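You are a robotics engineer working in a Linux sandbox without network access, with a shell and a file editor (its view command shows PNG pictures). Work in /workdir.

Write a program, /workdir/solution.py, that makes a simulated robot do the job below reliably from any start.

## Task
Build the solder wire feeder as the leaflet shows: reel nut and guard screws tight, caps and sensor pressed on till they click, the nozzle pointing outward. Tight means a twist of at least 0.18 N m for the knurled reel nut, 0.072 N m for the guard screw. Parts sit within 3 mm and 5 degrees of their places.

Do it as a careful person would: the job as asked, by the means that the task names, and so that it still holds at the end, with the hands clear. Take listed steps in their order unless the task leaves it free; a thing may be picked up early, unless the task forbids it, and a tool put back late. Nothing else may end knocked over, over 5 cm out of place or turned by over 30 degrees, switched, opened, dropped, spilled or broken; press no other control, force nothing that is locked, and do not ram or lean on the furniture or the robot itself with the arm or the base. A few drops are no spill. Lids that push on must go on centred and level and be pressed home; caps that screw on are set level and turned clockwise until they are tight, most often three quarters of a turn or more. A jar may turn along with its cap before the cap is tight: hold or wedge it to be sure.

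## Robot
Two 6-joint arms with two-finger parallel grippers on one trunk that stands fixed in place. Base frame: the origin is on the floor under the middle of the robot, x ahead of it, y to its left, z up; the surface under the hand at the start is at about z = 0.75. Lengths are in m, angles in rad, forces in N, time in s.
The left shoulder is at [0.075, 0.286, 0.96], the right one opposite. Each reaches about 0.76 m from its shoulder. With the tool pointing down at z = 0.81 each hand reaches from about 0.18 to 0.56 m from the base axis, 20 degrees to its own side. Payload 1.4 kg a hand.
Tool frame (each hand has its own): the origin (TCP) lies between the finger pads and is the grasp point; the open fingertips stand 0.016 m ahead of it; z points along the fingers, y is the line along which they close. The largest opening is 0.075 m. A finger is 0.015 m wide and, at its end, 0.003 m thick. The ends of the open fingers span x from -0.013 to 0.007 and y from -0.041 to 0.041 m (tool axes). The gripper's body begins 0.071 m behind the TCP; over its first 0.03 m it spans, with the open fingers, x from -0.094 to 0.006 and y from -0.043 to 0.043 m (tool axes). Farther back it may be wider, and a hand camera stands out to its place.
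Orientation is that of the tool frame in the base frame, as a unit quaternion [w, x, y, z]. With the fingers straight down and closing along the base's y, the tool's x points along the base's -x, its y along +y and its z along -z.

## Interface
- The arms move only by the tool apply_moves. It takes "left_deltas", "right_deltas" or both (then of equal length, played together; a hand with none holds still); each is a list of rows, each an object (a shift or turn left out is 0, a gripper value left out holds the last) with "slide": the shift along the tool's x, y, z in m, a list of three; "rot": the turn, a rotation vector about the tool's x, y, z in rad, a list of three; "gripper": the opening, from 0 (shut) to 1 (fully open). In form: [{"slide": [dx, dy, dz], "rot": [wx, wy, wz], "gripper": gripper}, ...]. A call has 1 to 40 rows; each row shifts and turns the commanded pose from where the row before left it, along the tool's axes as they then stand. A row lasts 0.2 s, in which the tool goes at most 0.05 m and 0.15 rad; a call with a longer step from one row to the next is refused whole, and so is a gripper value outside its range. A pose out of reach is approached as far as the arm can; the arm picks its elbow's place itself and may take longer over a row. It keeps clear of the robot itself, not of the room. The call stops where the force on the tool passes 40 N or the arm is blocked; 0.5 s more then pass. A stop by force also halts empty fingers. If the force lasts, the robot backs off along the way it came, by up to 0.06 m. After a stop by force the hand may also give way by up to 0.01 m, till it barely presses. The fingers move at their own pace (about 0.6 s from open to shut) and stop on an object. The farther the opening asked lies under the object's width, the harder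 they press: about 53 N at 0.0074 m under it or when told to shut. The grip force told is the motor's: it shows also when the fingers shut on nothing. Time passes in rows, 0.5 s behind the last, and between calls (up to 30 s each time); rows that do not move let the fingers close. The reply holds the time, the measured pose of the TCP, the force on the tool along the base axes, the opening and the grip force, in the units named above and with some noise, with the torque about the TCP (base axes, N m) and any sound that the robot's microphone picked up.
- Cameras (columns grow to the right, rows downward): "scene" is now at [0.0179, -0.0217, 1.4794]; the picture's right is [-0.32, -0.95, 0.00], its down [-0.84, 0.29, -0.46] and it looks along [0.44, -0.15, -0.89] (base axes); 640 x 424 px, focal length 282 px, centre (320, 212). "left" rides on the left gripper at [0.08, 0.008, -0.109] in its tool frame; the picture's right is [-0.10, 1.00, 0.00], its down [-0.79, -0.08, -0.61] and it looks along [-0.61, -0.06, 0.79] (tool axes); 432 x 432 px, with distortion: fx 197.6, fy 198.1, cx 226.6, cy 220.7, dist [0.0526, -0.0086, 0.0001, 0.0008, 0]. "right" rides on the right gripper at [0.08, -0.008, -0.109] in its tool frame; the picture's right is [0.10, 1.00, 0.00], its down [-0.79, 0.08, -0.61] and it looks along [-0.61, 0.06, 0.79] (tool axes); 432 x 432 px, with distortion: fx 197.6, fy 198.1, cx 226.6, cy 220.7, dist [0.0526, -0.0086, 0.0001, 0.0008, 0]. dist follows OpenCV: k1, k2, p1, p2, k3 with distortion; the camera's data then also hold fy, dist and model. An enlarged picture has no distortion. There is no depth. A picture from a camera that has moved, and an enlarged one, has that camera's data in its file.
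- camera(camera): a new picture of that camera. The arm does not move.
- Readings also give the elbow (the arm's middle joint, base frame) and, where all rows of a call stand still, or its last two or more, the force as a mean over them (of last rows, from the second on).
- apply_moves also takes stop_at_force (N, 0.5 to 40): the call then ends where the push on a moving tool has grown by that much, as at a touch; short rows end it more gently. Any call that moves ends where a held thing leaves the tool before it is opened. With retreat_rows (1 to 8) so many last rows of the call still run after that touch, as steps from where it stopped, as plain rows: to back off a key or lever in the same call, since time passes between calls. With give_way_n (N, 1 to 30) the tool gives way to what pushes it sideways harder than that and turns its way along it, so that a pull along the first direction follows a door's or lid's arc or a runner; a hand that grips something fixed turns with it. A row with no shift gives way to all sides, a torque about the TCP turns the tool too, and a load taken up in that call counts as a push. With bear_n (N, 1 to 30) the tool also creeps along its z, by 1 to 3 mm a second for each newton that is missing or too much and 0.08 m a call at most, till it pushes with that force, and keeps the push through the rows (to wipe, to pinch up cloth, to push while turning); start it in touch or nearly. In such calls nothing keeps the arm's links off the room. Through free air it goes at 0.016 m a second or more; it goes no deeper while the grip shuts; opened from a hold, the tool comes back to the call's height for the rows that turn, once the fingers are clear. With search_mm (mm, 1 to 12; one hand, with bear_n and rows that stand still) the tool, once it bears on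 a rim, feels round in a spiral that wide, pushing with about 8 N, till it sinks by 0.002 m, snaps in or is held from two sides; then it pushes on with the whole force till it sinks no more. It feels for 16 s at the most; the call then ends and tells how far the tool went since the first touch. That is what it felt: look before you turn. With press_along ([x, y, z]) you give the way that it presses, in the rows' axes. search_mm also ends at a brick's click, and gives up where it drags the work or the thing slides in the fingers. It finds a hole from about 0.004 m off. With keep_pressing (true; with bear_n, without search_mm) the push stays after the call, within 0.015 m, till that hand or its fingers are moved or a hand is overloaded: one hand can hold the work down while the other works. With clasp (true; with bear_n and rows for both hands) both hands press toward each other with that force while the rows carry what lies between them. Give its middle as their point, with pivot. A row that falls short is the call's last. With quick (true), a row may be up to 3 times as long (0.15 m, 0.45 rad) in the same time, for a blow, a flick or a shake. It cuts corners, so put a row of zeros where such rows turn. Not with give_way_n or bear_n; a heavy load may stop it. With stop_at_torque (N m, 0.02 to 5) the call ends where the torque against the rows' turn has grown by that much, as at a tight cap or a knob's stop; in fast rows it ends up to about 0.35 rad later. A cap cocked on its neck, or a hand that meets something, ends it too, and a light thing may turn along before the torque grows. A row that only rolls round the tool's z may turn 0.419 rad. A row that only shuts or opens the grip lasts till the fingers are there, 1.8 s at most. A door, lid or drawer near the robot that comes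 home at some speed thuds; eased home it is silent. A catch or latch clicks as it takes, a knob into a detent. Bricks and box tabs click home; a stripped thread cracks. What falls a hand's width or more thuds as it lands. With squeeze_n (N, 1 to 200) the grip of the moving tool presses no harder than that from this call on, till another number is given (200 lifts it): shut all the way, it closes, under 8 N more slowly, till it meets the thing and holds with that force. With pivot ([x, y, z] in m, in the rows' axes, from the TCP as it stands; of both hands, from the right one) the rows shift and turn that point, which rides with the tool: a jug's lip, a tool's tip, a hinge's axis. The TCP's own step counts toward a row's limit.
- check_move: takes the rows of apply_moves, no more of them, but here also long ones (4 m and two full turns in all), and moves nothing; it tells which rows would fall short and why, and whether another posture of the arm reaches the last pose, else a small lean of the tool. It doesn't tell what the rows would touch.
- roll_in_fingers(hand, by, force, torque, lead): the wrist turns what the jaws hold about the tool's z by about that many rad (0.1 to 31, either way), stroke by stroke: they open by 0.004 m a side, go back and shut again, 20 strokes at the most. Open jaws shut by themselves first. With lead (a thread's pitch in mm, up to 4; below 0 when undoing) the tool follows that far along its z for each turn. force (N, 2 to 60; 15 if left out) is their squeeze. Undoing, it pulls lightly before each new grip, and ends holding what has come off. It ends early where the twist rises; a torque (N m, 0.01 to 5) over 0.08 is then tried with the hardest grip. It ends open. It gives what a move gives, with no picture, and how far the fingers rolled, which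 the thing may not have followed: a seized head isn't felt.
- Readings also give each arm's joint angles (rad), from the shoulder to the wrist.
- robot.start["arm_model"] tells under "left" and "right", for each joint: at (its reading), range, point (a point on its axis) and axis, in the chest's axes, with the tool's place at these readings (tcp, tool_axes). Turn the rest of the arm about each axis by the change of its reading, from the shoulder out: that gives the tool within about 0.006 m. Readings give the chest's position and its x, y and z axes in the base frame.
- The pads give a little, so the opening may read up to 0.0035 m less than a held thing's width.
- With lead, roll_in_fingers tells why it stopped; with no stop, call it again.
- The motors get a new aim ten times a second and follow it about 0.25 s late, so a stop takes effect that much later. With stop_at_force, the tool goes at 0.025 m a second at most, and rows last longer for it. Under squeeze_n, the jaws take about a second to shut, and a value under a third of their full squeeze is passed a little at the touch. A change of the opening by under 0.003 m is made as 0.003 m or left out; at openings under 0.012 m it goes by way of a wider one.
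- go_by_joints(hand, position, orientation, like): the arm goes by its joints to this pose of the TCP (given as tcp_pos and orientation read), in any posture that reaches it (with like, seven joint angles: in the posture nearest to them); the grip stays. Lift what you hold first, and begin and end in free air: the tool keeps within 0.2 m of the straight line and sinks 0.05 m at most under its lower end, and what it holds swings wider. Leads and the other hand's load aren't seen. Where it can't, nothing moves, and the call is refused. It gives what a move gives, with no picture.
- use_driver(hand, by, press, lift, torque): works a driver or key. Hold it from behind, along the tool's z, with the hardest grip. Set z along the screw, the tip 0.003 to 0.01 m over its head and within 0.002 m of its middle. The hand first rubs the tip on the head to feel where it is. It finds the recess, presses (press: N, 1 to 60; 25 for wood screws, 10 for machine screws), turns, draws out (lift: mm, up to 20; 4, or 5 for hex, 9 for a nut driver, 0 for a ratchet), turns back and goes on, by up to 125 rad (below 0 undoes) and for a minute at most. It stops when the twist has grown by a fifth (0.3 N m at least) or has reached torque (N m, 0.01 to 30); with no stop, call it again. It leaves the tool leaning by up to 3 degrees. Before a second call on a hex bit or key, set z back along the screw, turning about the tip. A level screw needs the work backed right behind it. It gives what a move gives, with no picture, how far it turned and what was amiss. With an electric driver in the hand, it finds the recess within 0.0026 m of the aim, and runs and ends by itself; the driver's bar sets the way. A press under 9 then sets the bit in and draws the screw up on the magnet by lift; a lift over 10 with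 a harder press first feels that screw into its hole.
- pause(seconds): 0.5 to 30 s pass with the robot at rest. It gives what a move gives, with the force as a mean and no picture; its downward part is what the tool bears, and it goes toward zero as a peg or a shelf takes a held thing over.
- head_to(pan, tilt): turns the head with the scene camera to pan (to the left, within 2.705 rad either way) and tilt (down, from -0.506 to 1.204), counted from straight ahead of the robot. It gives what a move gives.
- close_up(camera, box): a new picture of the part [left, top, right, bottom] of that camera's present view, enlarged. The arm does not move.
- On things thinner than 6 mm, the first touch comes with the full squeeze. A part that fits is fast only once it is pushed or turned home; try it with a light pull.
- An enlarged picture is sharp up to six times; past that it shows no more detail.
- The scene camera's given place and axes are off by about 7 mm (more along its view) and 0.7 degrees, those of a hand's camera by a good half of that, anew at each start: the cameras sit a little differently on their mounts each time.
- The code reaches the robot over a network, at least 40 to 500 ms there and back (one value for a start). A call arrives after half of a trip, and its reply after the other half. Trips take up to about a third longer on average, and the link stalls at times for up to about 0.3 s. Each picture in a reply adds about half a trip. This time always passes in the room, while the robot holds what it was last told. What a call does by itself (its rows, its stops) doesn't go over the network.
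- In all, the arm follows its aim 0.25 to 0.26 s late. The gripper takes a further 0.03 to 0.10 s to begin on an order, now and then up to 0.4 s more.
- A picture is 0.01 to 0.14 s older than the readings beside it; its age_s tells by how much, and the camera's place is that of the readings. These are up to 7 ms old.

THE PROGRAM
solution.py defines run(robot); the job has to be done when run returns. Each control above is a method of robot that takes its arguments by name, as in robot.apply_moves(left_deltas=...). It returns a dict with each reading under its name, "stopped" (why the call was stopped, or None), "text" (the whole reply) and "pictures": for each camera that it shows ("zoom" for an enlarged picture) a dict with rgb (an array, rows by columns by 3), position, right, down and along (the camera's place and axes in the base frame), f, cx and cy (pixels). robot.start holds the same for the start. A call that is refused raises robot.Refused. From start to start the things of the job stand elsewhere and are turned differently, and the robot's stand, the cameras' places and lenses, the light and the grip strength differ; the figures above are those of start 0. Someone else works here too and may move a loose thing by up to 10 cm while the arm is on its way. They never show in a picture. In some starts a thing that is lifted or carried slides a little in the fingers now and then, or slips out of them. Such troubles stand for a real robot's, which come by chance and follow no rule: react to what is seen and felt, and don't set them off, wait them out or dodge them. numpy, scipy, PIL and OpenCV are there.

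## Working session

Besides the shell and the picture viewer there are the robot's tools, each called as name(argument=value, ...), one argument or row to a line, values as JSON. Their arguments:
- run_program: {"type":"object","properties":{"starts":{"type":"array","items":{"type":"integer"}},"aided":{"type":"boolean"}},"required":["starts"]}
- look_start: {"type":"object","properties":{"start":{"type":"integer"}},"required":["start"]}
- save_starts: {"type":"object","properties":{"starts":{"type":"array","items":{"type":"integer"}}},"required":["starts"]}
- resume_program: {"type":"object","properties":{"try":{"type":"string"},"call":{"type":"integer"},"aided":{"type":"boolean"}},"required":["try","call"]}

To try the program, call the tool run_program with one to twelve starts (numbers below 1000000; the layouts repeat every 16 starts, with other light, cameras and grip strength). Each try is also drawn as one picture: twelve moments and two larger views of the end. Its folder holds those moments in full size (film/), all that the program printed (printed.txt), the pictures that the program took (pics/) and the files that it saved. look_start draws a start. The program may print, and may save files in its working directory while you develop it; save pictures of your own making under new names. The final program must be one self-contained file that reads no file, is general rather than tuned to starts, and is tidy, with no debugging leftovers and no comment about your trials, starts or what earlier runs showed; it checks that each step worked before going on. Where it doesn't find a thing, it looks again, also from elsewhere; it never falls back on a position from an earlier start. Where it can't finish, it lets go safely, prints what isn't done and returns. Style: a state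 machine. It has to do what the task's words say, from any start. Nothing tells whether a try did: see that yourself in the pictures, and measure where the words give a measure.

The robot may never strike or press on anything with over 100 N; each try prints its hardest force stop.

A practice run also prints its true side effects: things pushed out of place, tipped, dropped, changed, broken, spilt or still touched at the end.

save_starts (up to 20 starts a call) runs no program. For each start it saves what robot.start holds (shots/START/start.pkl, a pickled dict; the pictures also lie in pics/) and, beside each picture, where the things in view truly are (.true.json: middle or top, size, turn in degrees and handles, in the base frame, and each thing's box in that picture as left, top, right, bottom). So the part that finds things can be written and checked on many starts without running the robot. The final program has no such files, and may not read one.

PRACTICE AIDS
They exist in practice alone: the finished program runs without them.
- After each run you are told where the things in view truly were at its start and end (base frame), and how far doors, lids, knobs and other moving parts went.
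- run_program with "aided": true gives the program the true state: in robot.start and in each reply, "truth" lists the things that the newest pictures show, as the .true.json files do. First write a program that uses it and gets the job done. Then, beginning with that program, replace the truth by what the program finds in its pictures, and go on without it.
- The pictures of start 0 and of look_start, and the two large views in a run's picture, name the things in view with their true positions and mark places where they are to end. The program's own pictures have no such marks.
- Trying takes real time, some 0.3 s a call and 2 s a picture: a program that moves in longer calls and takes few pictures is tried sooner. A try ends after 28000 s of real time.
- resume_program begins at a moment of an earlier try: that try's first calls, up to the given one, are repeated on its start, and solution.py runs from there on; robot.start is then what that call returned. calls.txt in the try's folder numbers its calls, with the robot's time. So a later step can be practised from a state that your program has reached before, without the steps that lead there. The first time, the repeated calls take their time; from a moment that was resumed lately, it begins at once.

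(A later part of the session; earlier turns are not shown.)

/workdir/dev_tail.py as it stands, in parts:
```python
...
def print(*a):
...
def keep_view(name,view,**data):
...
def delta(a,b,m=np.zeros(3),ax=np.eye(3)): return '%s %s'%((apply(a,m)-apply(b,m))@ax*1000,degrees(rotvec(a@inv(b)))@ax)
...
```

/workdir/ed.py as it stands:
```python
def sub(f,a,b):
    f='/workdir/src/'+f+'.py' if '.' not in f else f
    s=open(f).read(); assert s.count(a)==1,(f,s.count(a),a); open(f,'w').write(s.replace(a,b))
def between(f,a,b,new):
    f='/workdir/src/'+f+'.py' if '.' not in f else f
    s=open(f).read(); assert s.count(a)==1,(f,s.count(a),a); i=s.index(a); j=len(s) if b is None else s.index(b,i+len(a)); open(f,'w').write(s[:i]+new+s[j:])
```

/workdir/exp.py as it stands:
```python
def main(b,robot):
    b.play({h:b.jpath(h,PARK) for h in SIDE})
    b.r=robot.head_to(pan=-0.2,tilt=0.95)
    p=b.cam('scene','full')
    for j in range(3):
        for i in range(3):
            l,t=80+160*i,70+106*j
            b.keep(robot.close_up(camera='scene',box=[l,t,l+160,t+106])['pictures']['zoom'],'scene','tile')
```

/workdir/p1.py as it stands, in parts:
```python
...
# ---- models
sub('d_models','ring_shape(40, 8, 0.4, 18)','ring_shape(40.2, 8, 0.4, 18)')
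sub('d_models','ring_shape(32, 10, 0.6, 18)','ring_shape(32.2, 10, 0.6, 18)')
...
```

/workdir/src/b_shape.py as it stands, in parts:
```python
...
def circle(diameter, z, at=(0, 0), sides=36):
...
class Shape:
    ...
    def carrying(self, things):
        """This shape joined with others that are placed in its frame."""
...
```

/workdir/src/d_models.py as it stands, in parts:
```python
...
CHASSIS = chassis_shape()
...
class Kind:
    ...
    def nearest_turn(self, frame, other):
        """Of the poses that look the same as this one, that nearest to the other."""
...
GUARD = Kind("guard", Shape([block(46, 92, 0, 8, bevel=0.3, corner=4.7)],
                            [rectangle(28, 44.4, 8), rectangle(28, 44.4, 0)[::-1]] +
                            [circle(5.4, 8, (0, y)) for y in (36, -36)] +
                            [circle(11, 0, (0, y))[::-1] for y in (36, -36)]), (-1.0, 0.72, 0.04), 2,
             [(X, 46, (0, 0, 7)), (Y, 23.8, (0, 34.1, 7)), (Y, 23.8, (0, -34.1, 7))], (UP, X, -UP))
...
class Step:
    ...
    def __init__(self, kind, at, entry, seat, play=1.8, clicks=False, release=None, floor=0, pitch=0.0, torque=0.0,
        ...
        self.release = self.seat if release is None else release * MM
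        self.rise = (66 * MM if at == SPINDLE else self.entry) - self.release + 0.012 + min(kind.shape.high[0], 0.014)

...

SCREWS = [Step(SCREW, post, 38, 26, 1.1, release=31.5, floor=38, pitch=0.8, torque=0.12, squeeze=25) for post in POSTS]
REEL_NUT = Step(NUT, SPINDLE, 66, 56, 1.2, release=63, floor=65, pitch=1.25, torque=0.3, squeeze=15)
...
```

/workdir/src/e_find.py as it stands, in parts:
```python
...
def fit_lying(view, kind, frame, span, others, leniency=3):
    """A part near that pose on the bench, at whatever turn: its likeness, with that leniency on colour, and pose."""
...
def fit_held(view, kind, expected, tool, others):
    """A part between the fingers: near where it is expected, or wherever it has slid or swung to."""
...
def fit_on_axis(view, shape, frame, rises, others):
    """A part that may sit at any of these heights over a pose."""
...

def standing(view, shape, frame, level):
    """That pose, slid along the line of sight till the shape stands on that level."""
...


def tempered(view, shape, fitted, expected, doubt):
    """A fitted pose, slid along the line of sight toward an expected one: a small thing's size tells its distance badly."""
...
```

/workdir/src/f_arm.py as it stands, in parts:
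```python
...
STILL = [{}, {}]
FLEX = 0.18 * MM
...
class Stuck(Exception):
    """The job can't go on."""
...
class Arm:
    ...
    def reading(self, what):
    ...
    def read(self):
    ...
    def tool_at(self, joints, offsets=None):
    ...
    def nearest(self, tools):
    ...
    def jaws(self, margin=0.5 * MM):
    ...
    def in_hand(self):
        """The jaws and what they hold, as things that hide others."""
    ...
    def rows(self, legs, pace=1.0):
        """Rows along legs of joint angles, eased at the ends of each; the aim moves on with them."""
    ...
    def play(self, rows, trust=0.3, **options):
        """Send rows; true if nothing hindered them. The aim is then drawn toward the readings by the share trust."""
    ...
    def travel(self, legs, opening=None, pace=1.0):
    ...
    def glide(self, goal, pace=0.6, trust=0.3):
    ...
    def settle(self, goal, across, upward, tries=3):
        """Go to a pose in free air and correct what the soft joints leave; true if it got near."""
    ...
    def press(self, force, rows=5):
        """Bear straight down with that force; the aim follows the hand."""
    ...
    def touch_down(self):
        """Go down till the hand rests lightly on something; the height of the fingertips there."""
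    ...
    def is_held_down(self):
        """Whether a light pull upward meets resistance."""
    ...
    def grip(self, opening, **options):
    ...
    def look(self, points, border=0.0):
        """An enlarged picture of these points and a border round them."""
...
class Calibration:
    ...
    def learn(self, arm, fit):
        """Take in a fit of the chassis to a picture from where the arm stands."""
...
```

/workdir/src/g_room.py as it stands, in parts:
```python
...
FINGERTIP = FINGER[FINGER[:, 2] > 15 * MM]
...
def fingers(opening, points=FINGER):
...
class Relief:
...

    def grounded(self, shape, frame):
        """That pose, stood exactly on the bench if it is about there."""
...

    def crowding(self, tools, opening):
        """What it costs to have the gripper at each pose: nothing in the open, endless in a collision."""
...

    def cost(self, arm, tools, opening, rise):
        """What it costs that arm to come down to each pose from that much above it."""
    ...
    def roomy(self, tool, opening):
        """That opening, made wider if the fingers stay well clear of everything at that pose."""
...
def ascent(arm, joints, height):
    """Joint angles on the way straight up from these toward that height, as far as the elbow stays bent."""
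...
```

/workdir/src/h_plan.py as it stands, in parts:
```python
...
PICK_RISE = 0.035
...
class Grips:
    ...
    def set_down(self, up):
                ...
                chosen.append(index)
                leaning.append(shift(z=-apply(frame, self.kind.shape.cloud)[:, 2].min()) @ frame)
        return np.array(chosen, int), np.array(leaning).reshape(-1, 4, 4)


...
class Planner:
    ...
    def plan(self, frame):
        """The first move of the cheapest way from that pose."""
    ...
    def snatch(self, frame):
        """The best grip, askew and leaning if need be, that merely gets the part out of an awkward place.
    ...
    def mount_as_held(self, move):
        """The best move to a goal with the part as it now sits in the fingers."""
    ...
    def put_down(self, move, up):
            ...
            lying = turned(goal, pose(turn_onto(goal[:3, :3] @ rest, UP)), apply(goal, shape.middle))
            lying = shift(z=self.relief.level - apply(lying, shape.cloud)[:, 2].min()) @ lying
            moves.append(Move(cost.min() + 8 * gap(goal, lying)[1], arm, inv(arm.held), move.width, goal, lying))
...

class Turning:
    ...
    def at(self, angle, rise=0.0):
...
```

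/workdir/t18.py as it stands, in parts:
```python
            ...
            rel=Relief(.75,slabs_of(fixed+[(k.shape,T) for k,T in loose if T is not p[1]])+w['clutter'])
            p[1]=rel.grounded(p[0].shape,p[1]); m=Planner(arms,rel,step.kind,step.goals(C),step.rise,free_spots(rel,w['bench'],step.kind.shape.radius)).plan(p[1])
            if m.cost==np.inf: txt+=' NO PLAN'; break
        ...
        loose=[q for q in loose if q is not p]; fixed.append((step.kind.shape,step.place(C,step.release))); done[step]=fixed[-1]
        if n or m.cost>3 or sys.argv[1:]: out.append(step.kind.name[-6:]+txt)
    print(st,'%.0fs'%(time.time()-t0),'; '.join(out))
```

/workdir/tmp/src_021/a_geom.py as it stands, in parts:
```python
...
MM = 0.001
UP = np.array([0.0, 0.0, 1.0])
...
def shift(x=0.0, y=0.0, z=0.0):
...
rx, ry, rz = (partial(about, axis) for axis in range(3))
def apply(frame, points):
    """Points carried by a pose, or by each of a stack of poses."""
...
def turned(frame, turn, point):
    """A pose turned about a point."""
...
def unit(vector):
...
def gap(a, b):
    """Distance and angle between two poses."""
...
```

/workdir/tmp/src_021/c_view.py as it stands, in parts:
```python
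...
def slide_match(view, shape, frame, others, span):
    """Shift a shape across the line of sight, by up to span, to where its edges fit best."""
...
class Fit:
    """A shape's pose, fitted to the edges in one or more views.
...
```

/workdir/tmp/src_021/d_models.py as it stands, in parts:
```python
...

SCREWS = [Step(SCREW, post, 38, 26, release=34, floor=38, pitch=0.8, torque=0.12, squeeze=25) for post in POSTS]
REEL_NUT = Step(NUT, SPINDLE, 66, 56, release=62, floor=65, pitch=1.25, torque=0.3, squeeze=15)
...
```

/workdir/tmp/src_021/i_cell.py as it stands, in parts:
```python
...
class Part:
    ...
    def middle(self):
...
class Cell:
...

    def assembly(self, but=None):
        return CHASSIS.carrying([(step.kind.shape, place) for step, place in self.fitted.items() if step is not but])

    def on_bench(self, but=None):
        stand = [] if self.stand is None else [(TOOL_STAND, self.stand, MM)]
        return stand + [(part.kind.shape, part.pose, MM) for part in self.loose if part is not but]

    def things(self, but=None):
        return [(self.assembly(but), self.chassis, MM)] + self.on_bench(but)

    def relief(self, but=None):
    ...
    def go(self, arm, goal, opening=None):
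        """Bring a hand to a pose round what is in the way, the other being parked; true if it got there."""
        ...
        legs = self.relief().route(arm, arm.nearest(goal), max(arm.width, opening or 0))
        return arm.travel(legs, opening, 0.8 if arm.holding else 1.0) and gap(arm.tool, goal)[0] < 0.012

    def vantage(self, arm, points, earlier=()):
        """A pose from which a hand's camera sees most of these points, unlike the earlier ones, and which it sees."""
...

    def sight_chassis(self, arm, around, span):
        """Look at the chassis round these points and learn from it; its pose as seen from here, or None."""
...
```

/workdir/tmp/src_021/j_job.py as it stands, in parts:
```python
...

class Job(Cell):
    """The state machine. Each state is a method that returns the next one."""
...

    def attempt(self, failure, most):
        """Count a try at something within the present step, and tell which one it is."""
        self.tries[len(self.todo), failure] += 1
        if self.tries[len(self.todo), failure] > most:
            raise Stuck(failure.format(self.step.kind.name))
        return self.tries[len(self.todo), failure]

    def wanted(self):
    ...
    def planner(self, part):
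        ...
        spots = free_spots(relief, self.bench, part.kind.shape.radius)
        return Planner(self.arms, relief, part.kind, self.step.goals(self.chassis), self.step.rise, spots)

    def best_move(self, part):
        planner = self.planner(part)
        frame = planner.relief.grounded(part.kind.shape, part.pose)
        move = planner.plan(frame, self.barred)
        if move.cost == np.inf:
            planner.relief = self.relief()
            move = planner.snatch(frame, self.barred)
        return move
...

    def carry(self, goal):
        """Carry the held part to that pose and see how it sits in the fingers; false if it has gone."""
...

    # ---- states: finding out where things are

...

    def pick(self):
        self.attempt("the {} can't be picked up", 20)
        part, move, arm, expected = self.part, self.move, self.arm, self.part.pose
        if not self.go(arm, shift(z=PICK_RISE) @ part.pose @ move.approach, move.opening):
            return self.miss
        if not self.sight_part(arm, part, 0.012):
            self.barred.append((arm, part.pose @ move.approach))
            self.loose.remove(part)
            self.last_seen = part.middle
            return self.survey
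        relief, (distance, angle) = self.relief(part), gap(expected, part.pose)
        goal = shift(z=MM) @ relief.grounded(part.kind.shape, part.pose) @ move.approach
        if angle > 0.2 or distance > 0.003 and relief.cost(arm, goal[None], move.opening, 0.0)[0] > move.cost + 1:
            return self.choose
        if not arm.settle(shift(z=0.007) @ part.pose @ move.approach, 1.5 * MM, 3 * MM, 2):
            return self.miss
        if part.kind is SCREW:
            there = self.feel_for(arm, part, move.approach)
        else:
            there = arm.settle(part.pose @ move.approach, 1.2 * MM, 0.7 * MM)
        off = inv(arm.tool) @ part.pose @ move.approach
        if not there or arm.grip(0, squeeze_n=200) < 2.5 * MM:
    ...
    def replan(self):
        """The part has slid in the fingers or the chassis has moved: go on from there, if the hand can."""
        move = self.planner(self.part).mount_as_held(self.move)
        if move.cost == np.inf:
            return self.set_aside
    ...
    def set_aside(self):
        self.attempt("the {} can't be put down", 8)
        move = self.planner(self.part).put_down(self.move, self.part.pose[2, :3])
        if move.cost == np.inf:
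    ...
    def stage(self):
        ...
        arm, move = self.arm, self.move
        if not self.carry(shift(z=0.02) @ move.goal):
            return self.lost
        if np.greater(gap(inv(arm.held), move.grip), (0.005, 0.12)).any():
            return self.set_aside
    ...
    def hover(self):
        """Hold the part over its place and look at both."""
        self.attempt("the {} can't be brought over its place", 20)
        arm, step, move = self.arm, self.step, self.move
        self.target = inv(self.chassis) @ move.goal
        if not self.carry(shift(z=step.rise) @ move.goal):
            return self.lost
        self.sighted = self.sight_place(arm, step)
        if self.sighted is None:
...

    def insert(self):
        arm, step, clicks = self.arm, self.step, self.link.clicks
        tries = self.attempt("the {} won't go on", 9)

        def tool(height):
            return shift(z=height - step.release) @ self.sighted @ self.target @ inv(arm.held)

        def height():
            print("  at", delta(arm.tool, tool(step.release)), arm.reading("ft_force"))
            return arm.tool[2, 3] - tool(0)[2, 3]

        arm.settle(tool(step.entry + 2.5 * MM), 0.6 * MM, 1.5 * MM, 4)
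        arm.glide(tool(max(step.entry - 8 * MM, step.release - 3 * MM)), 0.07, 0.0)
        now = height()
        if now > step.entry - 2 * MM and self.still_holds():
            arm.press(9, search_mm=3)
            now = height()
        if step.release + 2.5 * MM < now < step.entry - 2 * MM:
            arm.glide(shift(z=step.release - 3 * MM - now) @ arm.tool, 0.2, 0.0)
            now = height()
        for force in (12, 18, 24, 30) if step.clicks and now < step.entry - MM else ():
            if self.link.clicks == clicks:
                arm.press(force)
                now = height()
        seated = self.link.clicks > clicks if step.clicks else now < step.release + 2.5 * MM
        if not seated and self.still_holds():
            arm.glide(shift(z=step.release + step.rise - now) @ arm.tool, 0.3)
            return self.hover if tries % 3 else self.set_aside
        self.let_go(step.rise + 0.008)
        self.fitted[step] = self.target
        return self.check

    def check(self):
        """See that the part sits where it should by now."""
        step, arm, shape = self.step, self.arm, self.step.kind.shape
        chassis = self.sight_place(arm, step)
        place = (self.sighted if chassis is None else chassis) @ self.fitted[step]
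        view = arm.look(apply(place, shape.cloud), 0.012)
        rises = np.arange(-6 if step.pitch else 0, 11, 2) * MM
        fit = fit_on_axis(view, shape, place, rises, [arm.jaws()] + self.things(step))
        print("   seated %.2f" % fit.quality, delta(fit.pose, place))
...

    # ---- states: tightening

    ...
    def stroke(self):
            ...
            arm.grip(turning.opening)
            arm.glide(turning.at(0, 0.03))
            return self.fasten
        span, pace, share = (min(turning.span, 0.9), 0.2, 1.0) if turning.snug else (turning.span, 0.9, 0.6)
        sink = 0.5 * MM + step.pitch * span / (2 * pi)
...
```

```bash
cd /workdir && cat > p2.py <<'E'
from ed import *
sub('d_models','release=31.5','release=34')
sub('d_models','''        self.rise = (66''','''        self.shallow = self.entry - self.release < 3.5 * MM
        self.rise = (66''')
# ---- cell
between('i_cell','    def assembly(self','    def on_bench','''    def assembly(self, but=None):
        """The chassis with the parts on it, but for threaded ones, whose heights change."""
        return CHASSIS.carrying([(step.kind.shape, place) for step, place in self.fitted.items()
                                 if step is not but and not step.pitch])

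    def threaded(self, but=None):
        return [(step.kind.shape, self.chassis @ place, MM) for step, place in self.fitted.items()
                if step is not but and step.pitch]

''')
sub('i_cell','self.chassis, MM)] + self.on_bench(but)','self.chassis, MM)] + self.threaded(but) + self.on_bench(but)')
sub('i_cell','''        return arm.travel(legs, opening, 0.8 if arm.holding else 1.0) and gap(arm.tool, goal)[0] < 0.012
''','''        if not arm.travel(legs, opening, 0.8 if arm.holding else 1.0):
            return False
        return gap(arm.tool, goal)[0] < 0.006 or arm.settle(goal, 0.005, 0.005)
''')
between('i_cell','    def sight_chassis(',None,'''    def sight_chassis(self, arm, around, span, but=None):
        """Look at the chassis round these points and learn from it; its pose as seen from here, or None.

        but is a step whose part may not sit where it should."""
        view, expected, shape = arm.look(around), self.chassis, self.assembly(but)
        others = arm.in_hand() + self.threaded() + self.on_bench()
        if but in self.fitted:
            others.append((but.kind.shape, expected @ self.fitted[but], 2 * MM))
        leeway, fits = (span / 2,) * 3 + (2.5 * span,) * 3, []
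        for start in (expected, slide_match(view, shape, expected, others, span)[0]):
            rough = Fit([view], shape, start, leeway, others, reach=np.clip(500 * span, 5, 16))
            fits.append(Fit([view], shape, rough.pose, leeway, others, expected=start, reach=4))
        fit = max(fits, key=lambda one: one.quality)
        if fit.quality < 0.55 or fit.length < 250:
            return None
        seen = inv(arm.tool) @ fit.pose
        self.calibration.learn(arm, fit)
        return arm.tool @ seen

    def sight_place(self, arm, step):
        """The chassis as seen round the place of a step, or None."""
        around = apply(step.place(self.chassis, max(step.entry / 2, 0.01)), circle(150, 0, sides=8) * MM)
        sighted = self.sight_chassis(arm, around, 0.008, step)
        return self.sight_chassis(arm, apply(self.chassis, CHASSIS.cloud), 0.03, step) if sighted is None else sighted

    def sight_part(self, arm, part, span):
        """Look at a loose part and bring its pose up to date, in whatever rest it lies; the view, if it showed it."""
        kind, others = part.kind, [arm.jaws()] + self.things(part)
        frame = grounded(kind.shape, part.pose, self.level + MM)
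        view = arm.look(apply(frame, kind.shape.cloud), span + 2 * MM)
        score, seen = fit_lying(view, kind, frame, span, others, 6)
        for rest in kind.rests:
            if score < 0.62 and rest[2, :3] @ frame[2, :3] < 0.98:
                other, place = fit_lying(view, kind, shift(*part.middle[:2], self.level + MM) @ rest, span, others, 6)
                score, seen = max((score, seen), (other - 0.1, place), key=lambda one: one[0])
        if score < 0.4:
            return None
        seen = tempered(view, kind.shape, seen, standing(view, kind.shape, seen, self.level + MM), 3.5 * MM)
        part.pose = kind.nearest_turn(seen, frame)
        return view

    def sight_held(self, arm):
        """Look how the held part sits in the fingers."""
        shape, expected = arm.holding.shape, arm.tool @ arm.held
        view = arm.look(apply(expected, shape.cloud), 0.011)
        fit = fit_held(view, arm.holding, expected, arm.tool, [arm.jaws()])
        if fit.quality > 0.45:
            arm.held = inv(arm.tool) @ tempered(view, shape, fit.pose, expected, 1.2 * MM)

    def sight_fitted(self, arm, step):
        """The chassis as seen from here, and the pose on it of a step's part, or None if that isn't seen in its place."""
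        chassis, shape = self.sight_place(arm, step), step.kind.shape
        if chassis is None:
            return None, None
        place = chassis @ self.fitted[step]
        view = arm.look(apply(place, shape.cloud), 0.012)
        rises = np.arange(-6 if step.pitch else 0, 11, 2) * MM
        fit = fit_on_axis(view, shape, place, rises, [arm.jaws()] + self.things(step))
        print("   seated %.2f" % fit.quality, delta(fit.pose, place))
        keep_view("check", view, pose=fit.pose, q=fit.quality, **fit.args)
        return chassis, inv(chassis) @ fit.pose if fit.quality > 0.45 else None

    def reach_round(self, arm, part, grip, view):
        """Lower the open fingers round a part; true if they got there.

        Beside a low part they feel for the bench first, whose level tells how far off in the view the part lies."""
        cloud, opening = apply(part.pose, part.kind.shape.cloud)[:, 2], arm.width
        tips = apply(part.pose @ grip, fingers(opening, FINGERTIP))[:, 2].min()
        if not arm.settle(shift(z=min(cloud.max() + 4 * MM - tips, PICK_RISE)) @ part.pose @ grip, 1.5 * MM, 3 * MM):
            return False
        if tips - cloud.min() < 4.5 * MM:
            arm.glide(shift(z=6 * MM) @ part.pose @ grip)
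            level = arm.touch_down()
            print("touch", level - self.level, level - cloud.min(), arm.reading("ft_force"))
            if level - cloud.min() > 0.007:
                return False
            part.pose = standing(view, part.kind.shape, part.pose, level)
            arm.glide(shift(z=2.5 * MM) @ arm.tool)
        return arm.settle(part.pose @ grip, 1.3 * MM, MM)
''')
between('g_room','    def grounded(','    def crowding','')
sub('e_find','def standing(','''def grounded(shape, frame, level):
    """That pose, raised or lowered till the shape stands on that level."""
    return shift(z=level - apply(frame, shape.cloud)[:, 2].min()) @ frame


def standing(''')
sub('h_plan','leaning.append(shift(z=-apply(frame, self.kind.shape.cloud)[:, 2].min()) @ frame)','leaning.append(grounded(self.kind.shape, frame, 0.0))')
sub('h_plan','lying = shift(z=self.relief.level - apply(lying, shape.cloud)[:, 2].min()) @ lying','lying = grounded(shape, lying, self.relief.level)')
# ---- job
sub('j_job','self.step.rise, spots)','self.step.rise, spots, self.barred)')
sub('j_job','planner.relief.grounded(part.kind.shape, part.pose)','grounded(part.kind.shape, part.pose, self.level)')
sub('j_job','planner.plan(frame, self.barred)','planner.plan(frame)')
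sub('j_job','planner.snatch(frame, self.barred)','planner.snatch(frame)')
between('j_job','    def carry(self','    # ---- states: finding','''    def carry(self, rise):
        """Carry the held part to that height over its goal and see how it sits in the fingers; true if all went well."""
        arm, tool = self.arm, self.move.goal @ inv(self.arm.held)
        if self.still_holds() and not self.go(arm, shift(z=rise) @ tool):
            self.barred += [(arm, tool)] * self.still_holds()
            return False
        if self.still_holds():
            self.sight_held(arm)
        return self.still_holds()

    def let_go(self, rise):
        arm = self.arm
        arm.glide(arm.tool, trust=0.0)
        arm.grip(self.relief().roomy(arm.tool, self.move.opening))
        arm.holding = None
        arm.glide(arm.tool_at(ascent(arm, arm.joints, arm.tool[2, 3] + rise)[-1]))

''')
between('j_job','    def pick(self','        off = inv(arm','''    def pick(self):
        self.attempt("the {} can't be picked up", 20)
        part, move, arm, expected = self.part, self.move, self.arm, self.part.pose
        relief, goal = self.relief(part), grounded(part.kind.shape, part.pose, self.level) @ move.approach
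        opening = relief.roomy(goal, move.opening) if move.askew is None else move.opening
        if not self.go(arm, shift(z=PICK_RISE) @ goal, opening):
            return self.miss
        view = self.sight_part(arm, part, 0.014)
        if view is None:
            self.barred.append((arm, goal))
            self.loose.remove(part)
            self.last_seen = part.middle
            return self.survey
        distance, angle = gap(expected, part.pose)
        goal = grounded(part.kind.shape, part.pose, self.level + MM) @ move.approach
        if angle > 0.2 or distance > 0.003 and self.relief(part).cost(arm, goal[None], opening, 0.0)[0] > move.cost + 1:
            return self.choose
        there = self.reach_round(arm, part, move.approach, view)
''')
sub('j_job','''        if not self.carry(shift(z=0.02) @ move.goal):
            return self.lost
''','''        if not self.carry(0.02):
            return self.set_aside
''')
sub('j_job','''        self.attempt("the {} can't be put down", 8)
''','''        if not self.still_holds():
            return self.lost
        self.attempt("the {} can't be put down", 8)
''')
sub('j_job','''        move = self.planner(self.part).mount_as_held(self.move)
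''','''        if not self.still_holds():
            return self.lost
        move = self.planner(self.part).mount_as_held(self.move)
''')
sub('j_job','''        if not self.carry(shift(z=step.rise) @ move.goal):
            return self.lost
''','''        if not self.carry(step.rise):
            return self.replan
''')
sub('j_job','''over its place", 20)''','''over its place", 40)''')
between('j_job','    def insert(self','    # ---- states: tightening','''    def insert(self):
        """Lower the part onto its place; each further try aims a little to another side."""
        arm, step, clicks = self.arm, self.step, self.link.clicks
        tries = self.attempt("the {} won't go on", 3 * len(PECKS)) - 1
        across = unit((self.sighted @ self.target @ inv(arm.held))[:3, 1] * (1, 1, 0))
        aside = step.play * PECKS[tries % len(PECKS)] @ [np.cross(across, UP), across]

        def tool(height):
            return shift(*aside + (height - step.release) * UP) @ self.sighted @ self.target @ inv(arm.held)

        def height():
            print("  at", delta(arm.tool, tool(step.release)), arm.reading("ft_force"))
            return arm.tool[2, 3] - tool(0)[2, 3] + FLEX * max(arm.push, 0)

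        if not arm.settle(tool(step.entry + 3 * MM), 0.6 * MM, 1.5 * MM, 4):
            self.barred.append((arm, tool(step.release)))
            return self.replan
        arm.glide(tool(max(step.entry - 8 * MM, step.release - 3 * MM)), 0.07, 0.0)
        entered = height() < step.entry + (2 if step.shallow else -3) * MM
        if entered and step.entry - step.release > 9 * MM:
            arm.glide(tool(step.release - 3 * MM), 0.14, 0.0)
        if step.clicks and self.link.clicks == clicks and self.still_holds():
            arm.press(18 + 5 * (tries // len(PECKS)))
            height()
            arm.press(4)
        seated = self.link.clicks > clicks if step.clicks else entered and height() < step.release + 4 * MM
        if not self.still_holds():
            return self.release
        if seated and (step is not REEL_NUT or self.thread_catches()):
            return self.release
        return self.withdraw

    def thread_catches(self):
        """Turn the nut on as far as the hand can, and try it with a light pull."""
        arm, angles = self.arm, radians(np.arange(0, 181, 5))
        tools = turned(arm.aimed, rz(-angles), (arm.tool @ arm.held)[:3, 3])
        free = self.relief().cost(arm, shift(z=5 * MM) @ tools, self.move.opening, 0.025) < 3
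        tools[:, 2, 3] -= self.step.pitch * angles / (2 * pi)
        count = 3 + np.argmin(np.r_[free[3:], False])
        arm.play(arm.rows([arm.nearest(tools[:count])], 0.6) + STILL, 0.0, stop_at_torque=self.step.torque / 2)
        print("  caught after", 5 * count, arm.tool[2, 3] - (self.sighted @ self.target @ inv(arm.held))[2, 3], arm.reading("ft_force"))
        return arm.is_held_down()

    def withdraw(self):
        """Lift a part that didn't go on; after a round of tries it is put down to be taken anew."""
        arm, step = self.arm, self.step
        arm.glide(shift(z=(self.sighted @ self.target)[2, 3] + step.rise - (arm.tool @ arm.held)[2, 3]) @ arm.aimed, 0.3, 0.0)
        return self.hover if self.tries[len(self.todo), "the {} won't go on"] % len(PECKS) else self.set_aside

    def release(self):
        self.let_go(self.step.rise)
        self.fitted[self.step] = self.target
        return self.check

    def check(self):
        """See that the part sits where it should by now, from elsewhere too if need be."""
        step, arm, tightened = self.step, self.arm, self.step.pitch and self.todo.count(self.step) == 1
        chassis, seen = self.sight_fitted(arm, step)
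        if seen is None:
            goal, _ = self.vantage(arm, apply(self.chassis @ self.fitted[step], step.kind.shape.cloud[::7]) + 3 * MM * UP)
            if goal is not None and self.go(arm, goal):
                chassis, seen = self.sight_fitted(arm, step)
        if chassis is None:
            self.todo.pop(0)
            return self.survey
        if seen is None:
            return self.gone
        off = (seen - self.fitted[step])[:3, 3]
        astray = off[2] > (3 if step.pitch else 4.5) * MM or step.kind is GUARD and norm(off[:2]) > 1.8 * MM
        if astray and self.count("astray") <= 2:
            self.sighted, self.found = chassis, seen
            return self.fasten if tightened else self.retake
        self.todo.pop(0)
        return self.choose

    def retake(self):
        """Take hold again of a part that sits askew in its place."""
        arm, tool = self.arm, self.sighted @ self.found @ inv(self.arm.held)
        self.go(arm, shift(z=self.step.rise) @ tool, self.move.opening)
        arm.settle(tool, 1.3 * MM, MM)
        arm.grip(0, squeeze_n=200)
        arm.holding = self.step.kind
        del self.fitted[self.step]
        return self.withdraw

    def gone(self):
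        """The part isn't in its place: it has to be found and set on again."""
        if self.step.pitch and self.todo.count(self.step) == 1:
            self.todo.insert(0, self.step)
        self.last_seen = (self.chassis @ self.fitted.pop(self.step))[:3, 3]
        return self.survey

''')
sub('j_job','''    def attempt(self, failure, most):
        """Count a try at something within the present step, and tell which one it is."""
        self.tries[len(self.todo), failure] += 1
        if self.tries[len(self.todo), failure] > most:
            raise Stuck(failure.format(self.step.kind.name))
        return self.tries[len(self.todo), failure]
''','''    def count(self, what):
        """Count something that happens within the present step, and tell how often it has."""
        self.tries[len(self.todo), what] += 1
        return self.tries[len(self.todo), what]

    def attempt(self, failure, most):
        count = self.count(failure)
        if count > most:
            raise Stuck(failure.format(self.step.kind.name))
        return count
''')
sub('j_job','''class Job(Cell):''','''PECKS = np.array([(0, 0), (1, 0), (-1, 0), (0, 1), (0, -1), (2, 0), (-2, 0)])


class Job(Cell):''')
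sub('j_job','''            arm.glide(turning.at(0, 0.03))
            return self.fasten
''','''            arm.glide(turning.at(0, 0.03))
            return self.fasten if self.sight_fitted(arm, step)[1] is not None or self.count("unseen") < 3 else self.gone
''')
E
python p2.py && python build.py dev && python - <<'E'
import re
s=open('/workdir/t18.py').read()
s=s.replace("p[1]=rel.grounded(p[0].shape,p[1])","p[1]=grounded(p[0].shape,p[1],.75)").replace("if n or m.cost>3 or sys.argv[1:]","if n or m.cost>3 or sys.argv[1:] or step.pitch")
open('/workdir/t18.py','w').write(s)
E
export OMP_NUM_THREADS=1; time python t18.py
```

```text
2257 lines
32 4s roller NO PLAN; roller [4.1 r t-20 r28>t-20 r-3] [0.4 r t-10 r18>t-10 r-103]; sensor [6.8 l t28 r-27>t28 r80] [3.7 l t-30 r54>t47 r-57] [0.1 r t0 r52>t0 r50];  screw [2.0 r t-30 r105>t49 r66];  screw [2.8 r t-20 r-24>t59 r-86]; turn r200 t0; turn r200 t0; el nut [0.4 r t0 r-87>t0 r-20]; turn r200 t0
33 4s sensor [6.9 l t0 r59>t0 r-63] [4.1 l t-30 r-48>t47 r-8] [0.3 r t0 r-78>t0 r-61]; nozzle [4.7 r t35 r28>t35 r-40] [0.3 r t10 r47>t10 r-53];  screw [2.1 r t-10 r-79>t69 r17];  screw [1.2 r t-30 r45>t49 r-41]; turn r200 t10; turn r200 t0; reel [4.4 l t44 r0>t44 r12] [1.1 r t28 r-6>t28 r0]; el nut [0.1 r t0 r-74>t0 r-68]; turn r200 t0
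34 4s sensor [6.7 l t10 r-64>t10 r70] [3.9 l t-30 r51>t47 r-62] [0.2 r t0 r56>t0 r22]; nozzle [3.1 l t10 r71>t10 r5] [0.3 r t10 r88>t10 r-78];  screw [2.2 r t40 r-32>t-39 r-73];  screw [4.1 r t0 r-9>t0 r-95] [1.2 r t-30 r45>t49 r-47]; turn r200 t0; turn r200 t0; el nut [1.5 l t28 r87>t28 r65]; turn r200 t0
35 4s roller NO PLAN; sensor [4.4 r t44 r2>t-30 r53] [0.3 r t0 r72>t0 r21]; nozzle [3.8 l t0 r-92>t0 r-18] [1.0 r t20 r-60>t20 r18]; guard [3.2 r t-20 r-21>t-20 r-63] [0.2 r t0 r8>t0 r-64];  screw [2.0 l t-10 r-66>t69 r-6];  screw NO PLAN; turn r200 t0; turn r200 t10; el nut [0.1 r t0 r-4>t0 r-55]; turn r200 t0
36 4s sensor [4.0 l t-30 r-61>t47 r-54] [0.1 r t0 r53>t0 r14];  screw NO PLAN;  screw [4.2 r t10 r-70>t10 r8] [1.2 r t-30 r-60>t49 r34]; turn r200 t0; turn r200 t0; el nut [0.3 r t0 r-84>t0 r-75]; turn r200 t0
37 4s sensor [6.7 r t0 r-58>t0 r73] [3.9 r t44 r96>t-30 r70] [0.1 r t0 r1>t0 r-84];  screw [2.5 r t40 r25>t-39 r-91];  screw [1.4 r t-10 r-84>t69 r21]; turn r155 t20; turn r200 t0; el nut [0.0 r t0 r-59>t0 r-54]; turn r200 t0
38 4s sensor [4.5 r t44 r-21>t-30 r63] [0.8 r t28 r-5>t28 r-28];  screw [3.9 r t20 r-23>t20 r60] [1.1 r t-30 r39>t49 r-4];  screw NO PLAN; turn r140 t28; turn r200 t0; el nut [2.1 r t35 r-81>t35 r-48]; turn r120 t40
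39 5s sensor [5.2 l t-30 r101>t47 r11] [0.5 r t20 r-28>t20 r-26];  guide [3.2 l t44 r15>t44 r3]; nozzle NO PLAN;  screw [2.2 r t40 r-24>t-39 r-90];  screw [2.2 r t40 r47>t-39 r76]; turn r180 t10; turn r200 t0; el nut [5.1 l t44 r5>t44 r10] [1.9 r t35 r4>t35 r-64]; turn r135 t35
40 3s sensor [7.0 l t0 r33>t0 r-74] [4.2 l t-30 r73>t47 r43] [0.6 l t20 r-46>t20 r-12];  screw [5.0 r t20 r-8>t20 r79] [1.1 l t-30 r79>t49 r-3]; guard screw MISSING; turn r115 t44; guard screw MISSING; el nut [1.6 l t28 r-87>t28 r70]; turn r200 t0
41 3s sensor [4.0 r t44 r76>t-30 r57] [0.3 r t0 r-8>t0 r103]; nozzle [7.7 l t35 r-8>t35 r-35] [4.4 r t28 r-60>t28 r14];  screw [1.1 r t-30 r-54>t49 r-1];  screw [2.6 r t35 r27>t-44 r-102]; turn r100 t35; turn r115 t44; el nut [2.8 l t0 r50>t0 r84] [0.1 r t0 r-71>t0 r-78]; turn r200 t0
42 4s sensor [6.6 l t0 r-51>t0 r69] [3.8 l t-30 r54>t47 r3] [0.1 r t0 r-5>t0 r75]; nozzle [3.3 l t10 r-48>t10 r24] [0.6 r t20 r65>t20 r-6];  screw [4.0 r t20 r-41>t20 r72] [1.2 r t-30 r44>t49 r-23];  screw [2.7 r t0 r63>t79 r9]; turn r200 t10; turn r200 t10; el nut [0.5 r t0 r-93>t0 r-62]; turn r200 t0
43 4s sensor [6.6 l t0 r13>t0 r49] [3.8 l t-30 r37>t47 r-81] [0.1 r t0 r75>t0 r-55]; nozzle [2.8 l t10 r5>t10 r-45] [0.0 r t0 r-26>t0 r16];  screw [4.8 r t20 r12>t-59 r58]; guard screw MISSING; turn r200 t0; guard screw MISSING; el nut [3.4 l t35 r45>t35 r43]; turn r200 t0
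44 3s sensor [5.0 l t44 r-83>t-30 r-74] [0.1 r t0 r83>t0 r-77];  screw [1.3 r t-30 r-92>t49 r-75];  screw [1.7 r t-30 r-92>t49 r75]; turn r200 t0; turn r200 t0; el nut [0.1 r t0 r-37>t0 r-78]; turn r200 t0
45 3s sensor [4.2 l t-30 r-55>t47 r-79] [0.3 r t10 r76>t10 r29];  screw [4.5 r t0 r41>t0 r-16] [1.3 r t-30 r42>t49 r-85];  screw [4.5 r t0 r43>t0 r-16] [1.2 r t-30 r42>t49 r-63]; turn r200 t0; turn r200 t0; el nut [0.8 r t20 r-1>t20 r-22]; turn r200 t0
46 4s sensor [4.9 l t44 r-49>t-30 r74] [0.6 r t-10 r-77>t-10 r103]; nozzle [3.5 l t35 r38>t35 r-43];  screw NO PLAN;  screw [4.8 r t0 r88>t0 r-79] [1.2 r t-30 r66>t49 r-22]; turn r200 t10; turn r200 t0; reel [4.2 l t28 r-12>t28 r18] [1.3 r t35 r-7>t35 r4]; collar [4.4 l t0 r29>t0 r76] [1.5 r t35 r-52>t35 r4]; el nut [2.7 r t40 r-26>t40 r-38]; turn r105 t44
47 4s sensor [7.2 l t-10 r-28>t-10 r-68] [4.2 l t-30 r77>t47 r-54] [0.5 r t10 r56>t10 r34];  screw NO PLAN;  screw [2.9 r t44 r35>t-35 r-109]; turn r200 t0; turn r200 t10; el nut [0.5 l t10 r-14>t10 r17]; turn l200 t10
real	1m1.498s
user	1m1.192s
sys	0m0.156s
```

```bash
cd /workdir && wc -l src/*.py dev_tail.py && ls
```

```text
    94 src/a_geom.py
   110 src/b_shape.py
    99 src/base0.py
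   213 src/c_view.py
   191 src/d_models.py
   177 src/e_find.py
   302 src/f_arm.py
   157 src/g_room.py
   242 src/h_plan.py
   201 src/i_cell.py
   449 src/j_job.py
   113 dev_tail.py
  2348 total
build.py
dev_tail.py
dimfit.py
dv.py
e1.py
e2.py
e3.py
ed.py
exp.py
exp_cm.py
exp_n.py
kin0.py
lg.py
mont.py
ortho.py
p1.py
p2.py
pics
runs
shots
show.py
solution.py
src
start0
t1.py
t10.py
t11.py
t12.py
t13.py
t14.py
t15.py
t16.py
t17.py
t18.py
t2.py
t20.py
t21.py
t22.py
t23.py
t24.py
t25.py
t26.py
t27.py
t28.py
t29.py
t3.py
t30.py
t31.py
t32.py
t33.py
t34.py
t35.py
t4.py
t5.py
t6.py
t7.py
t8.py
t9.py
tmp
truth.py
```

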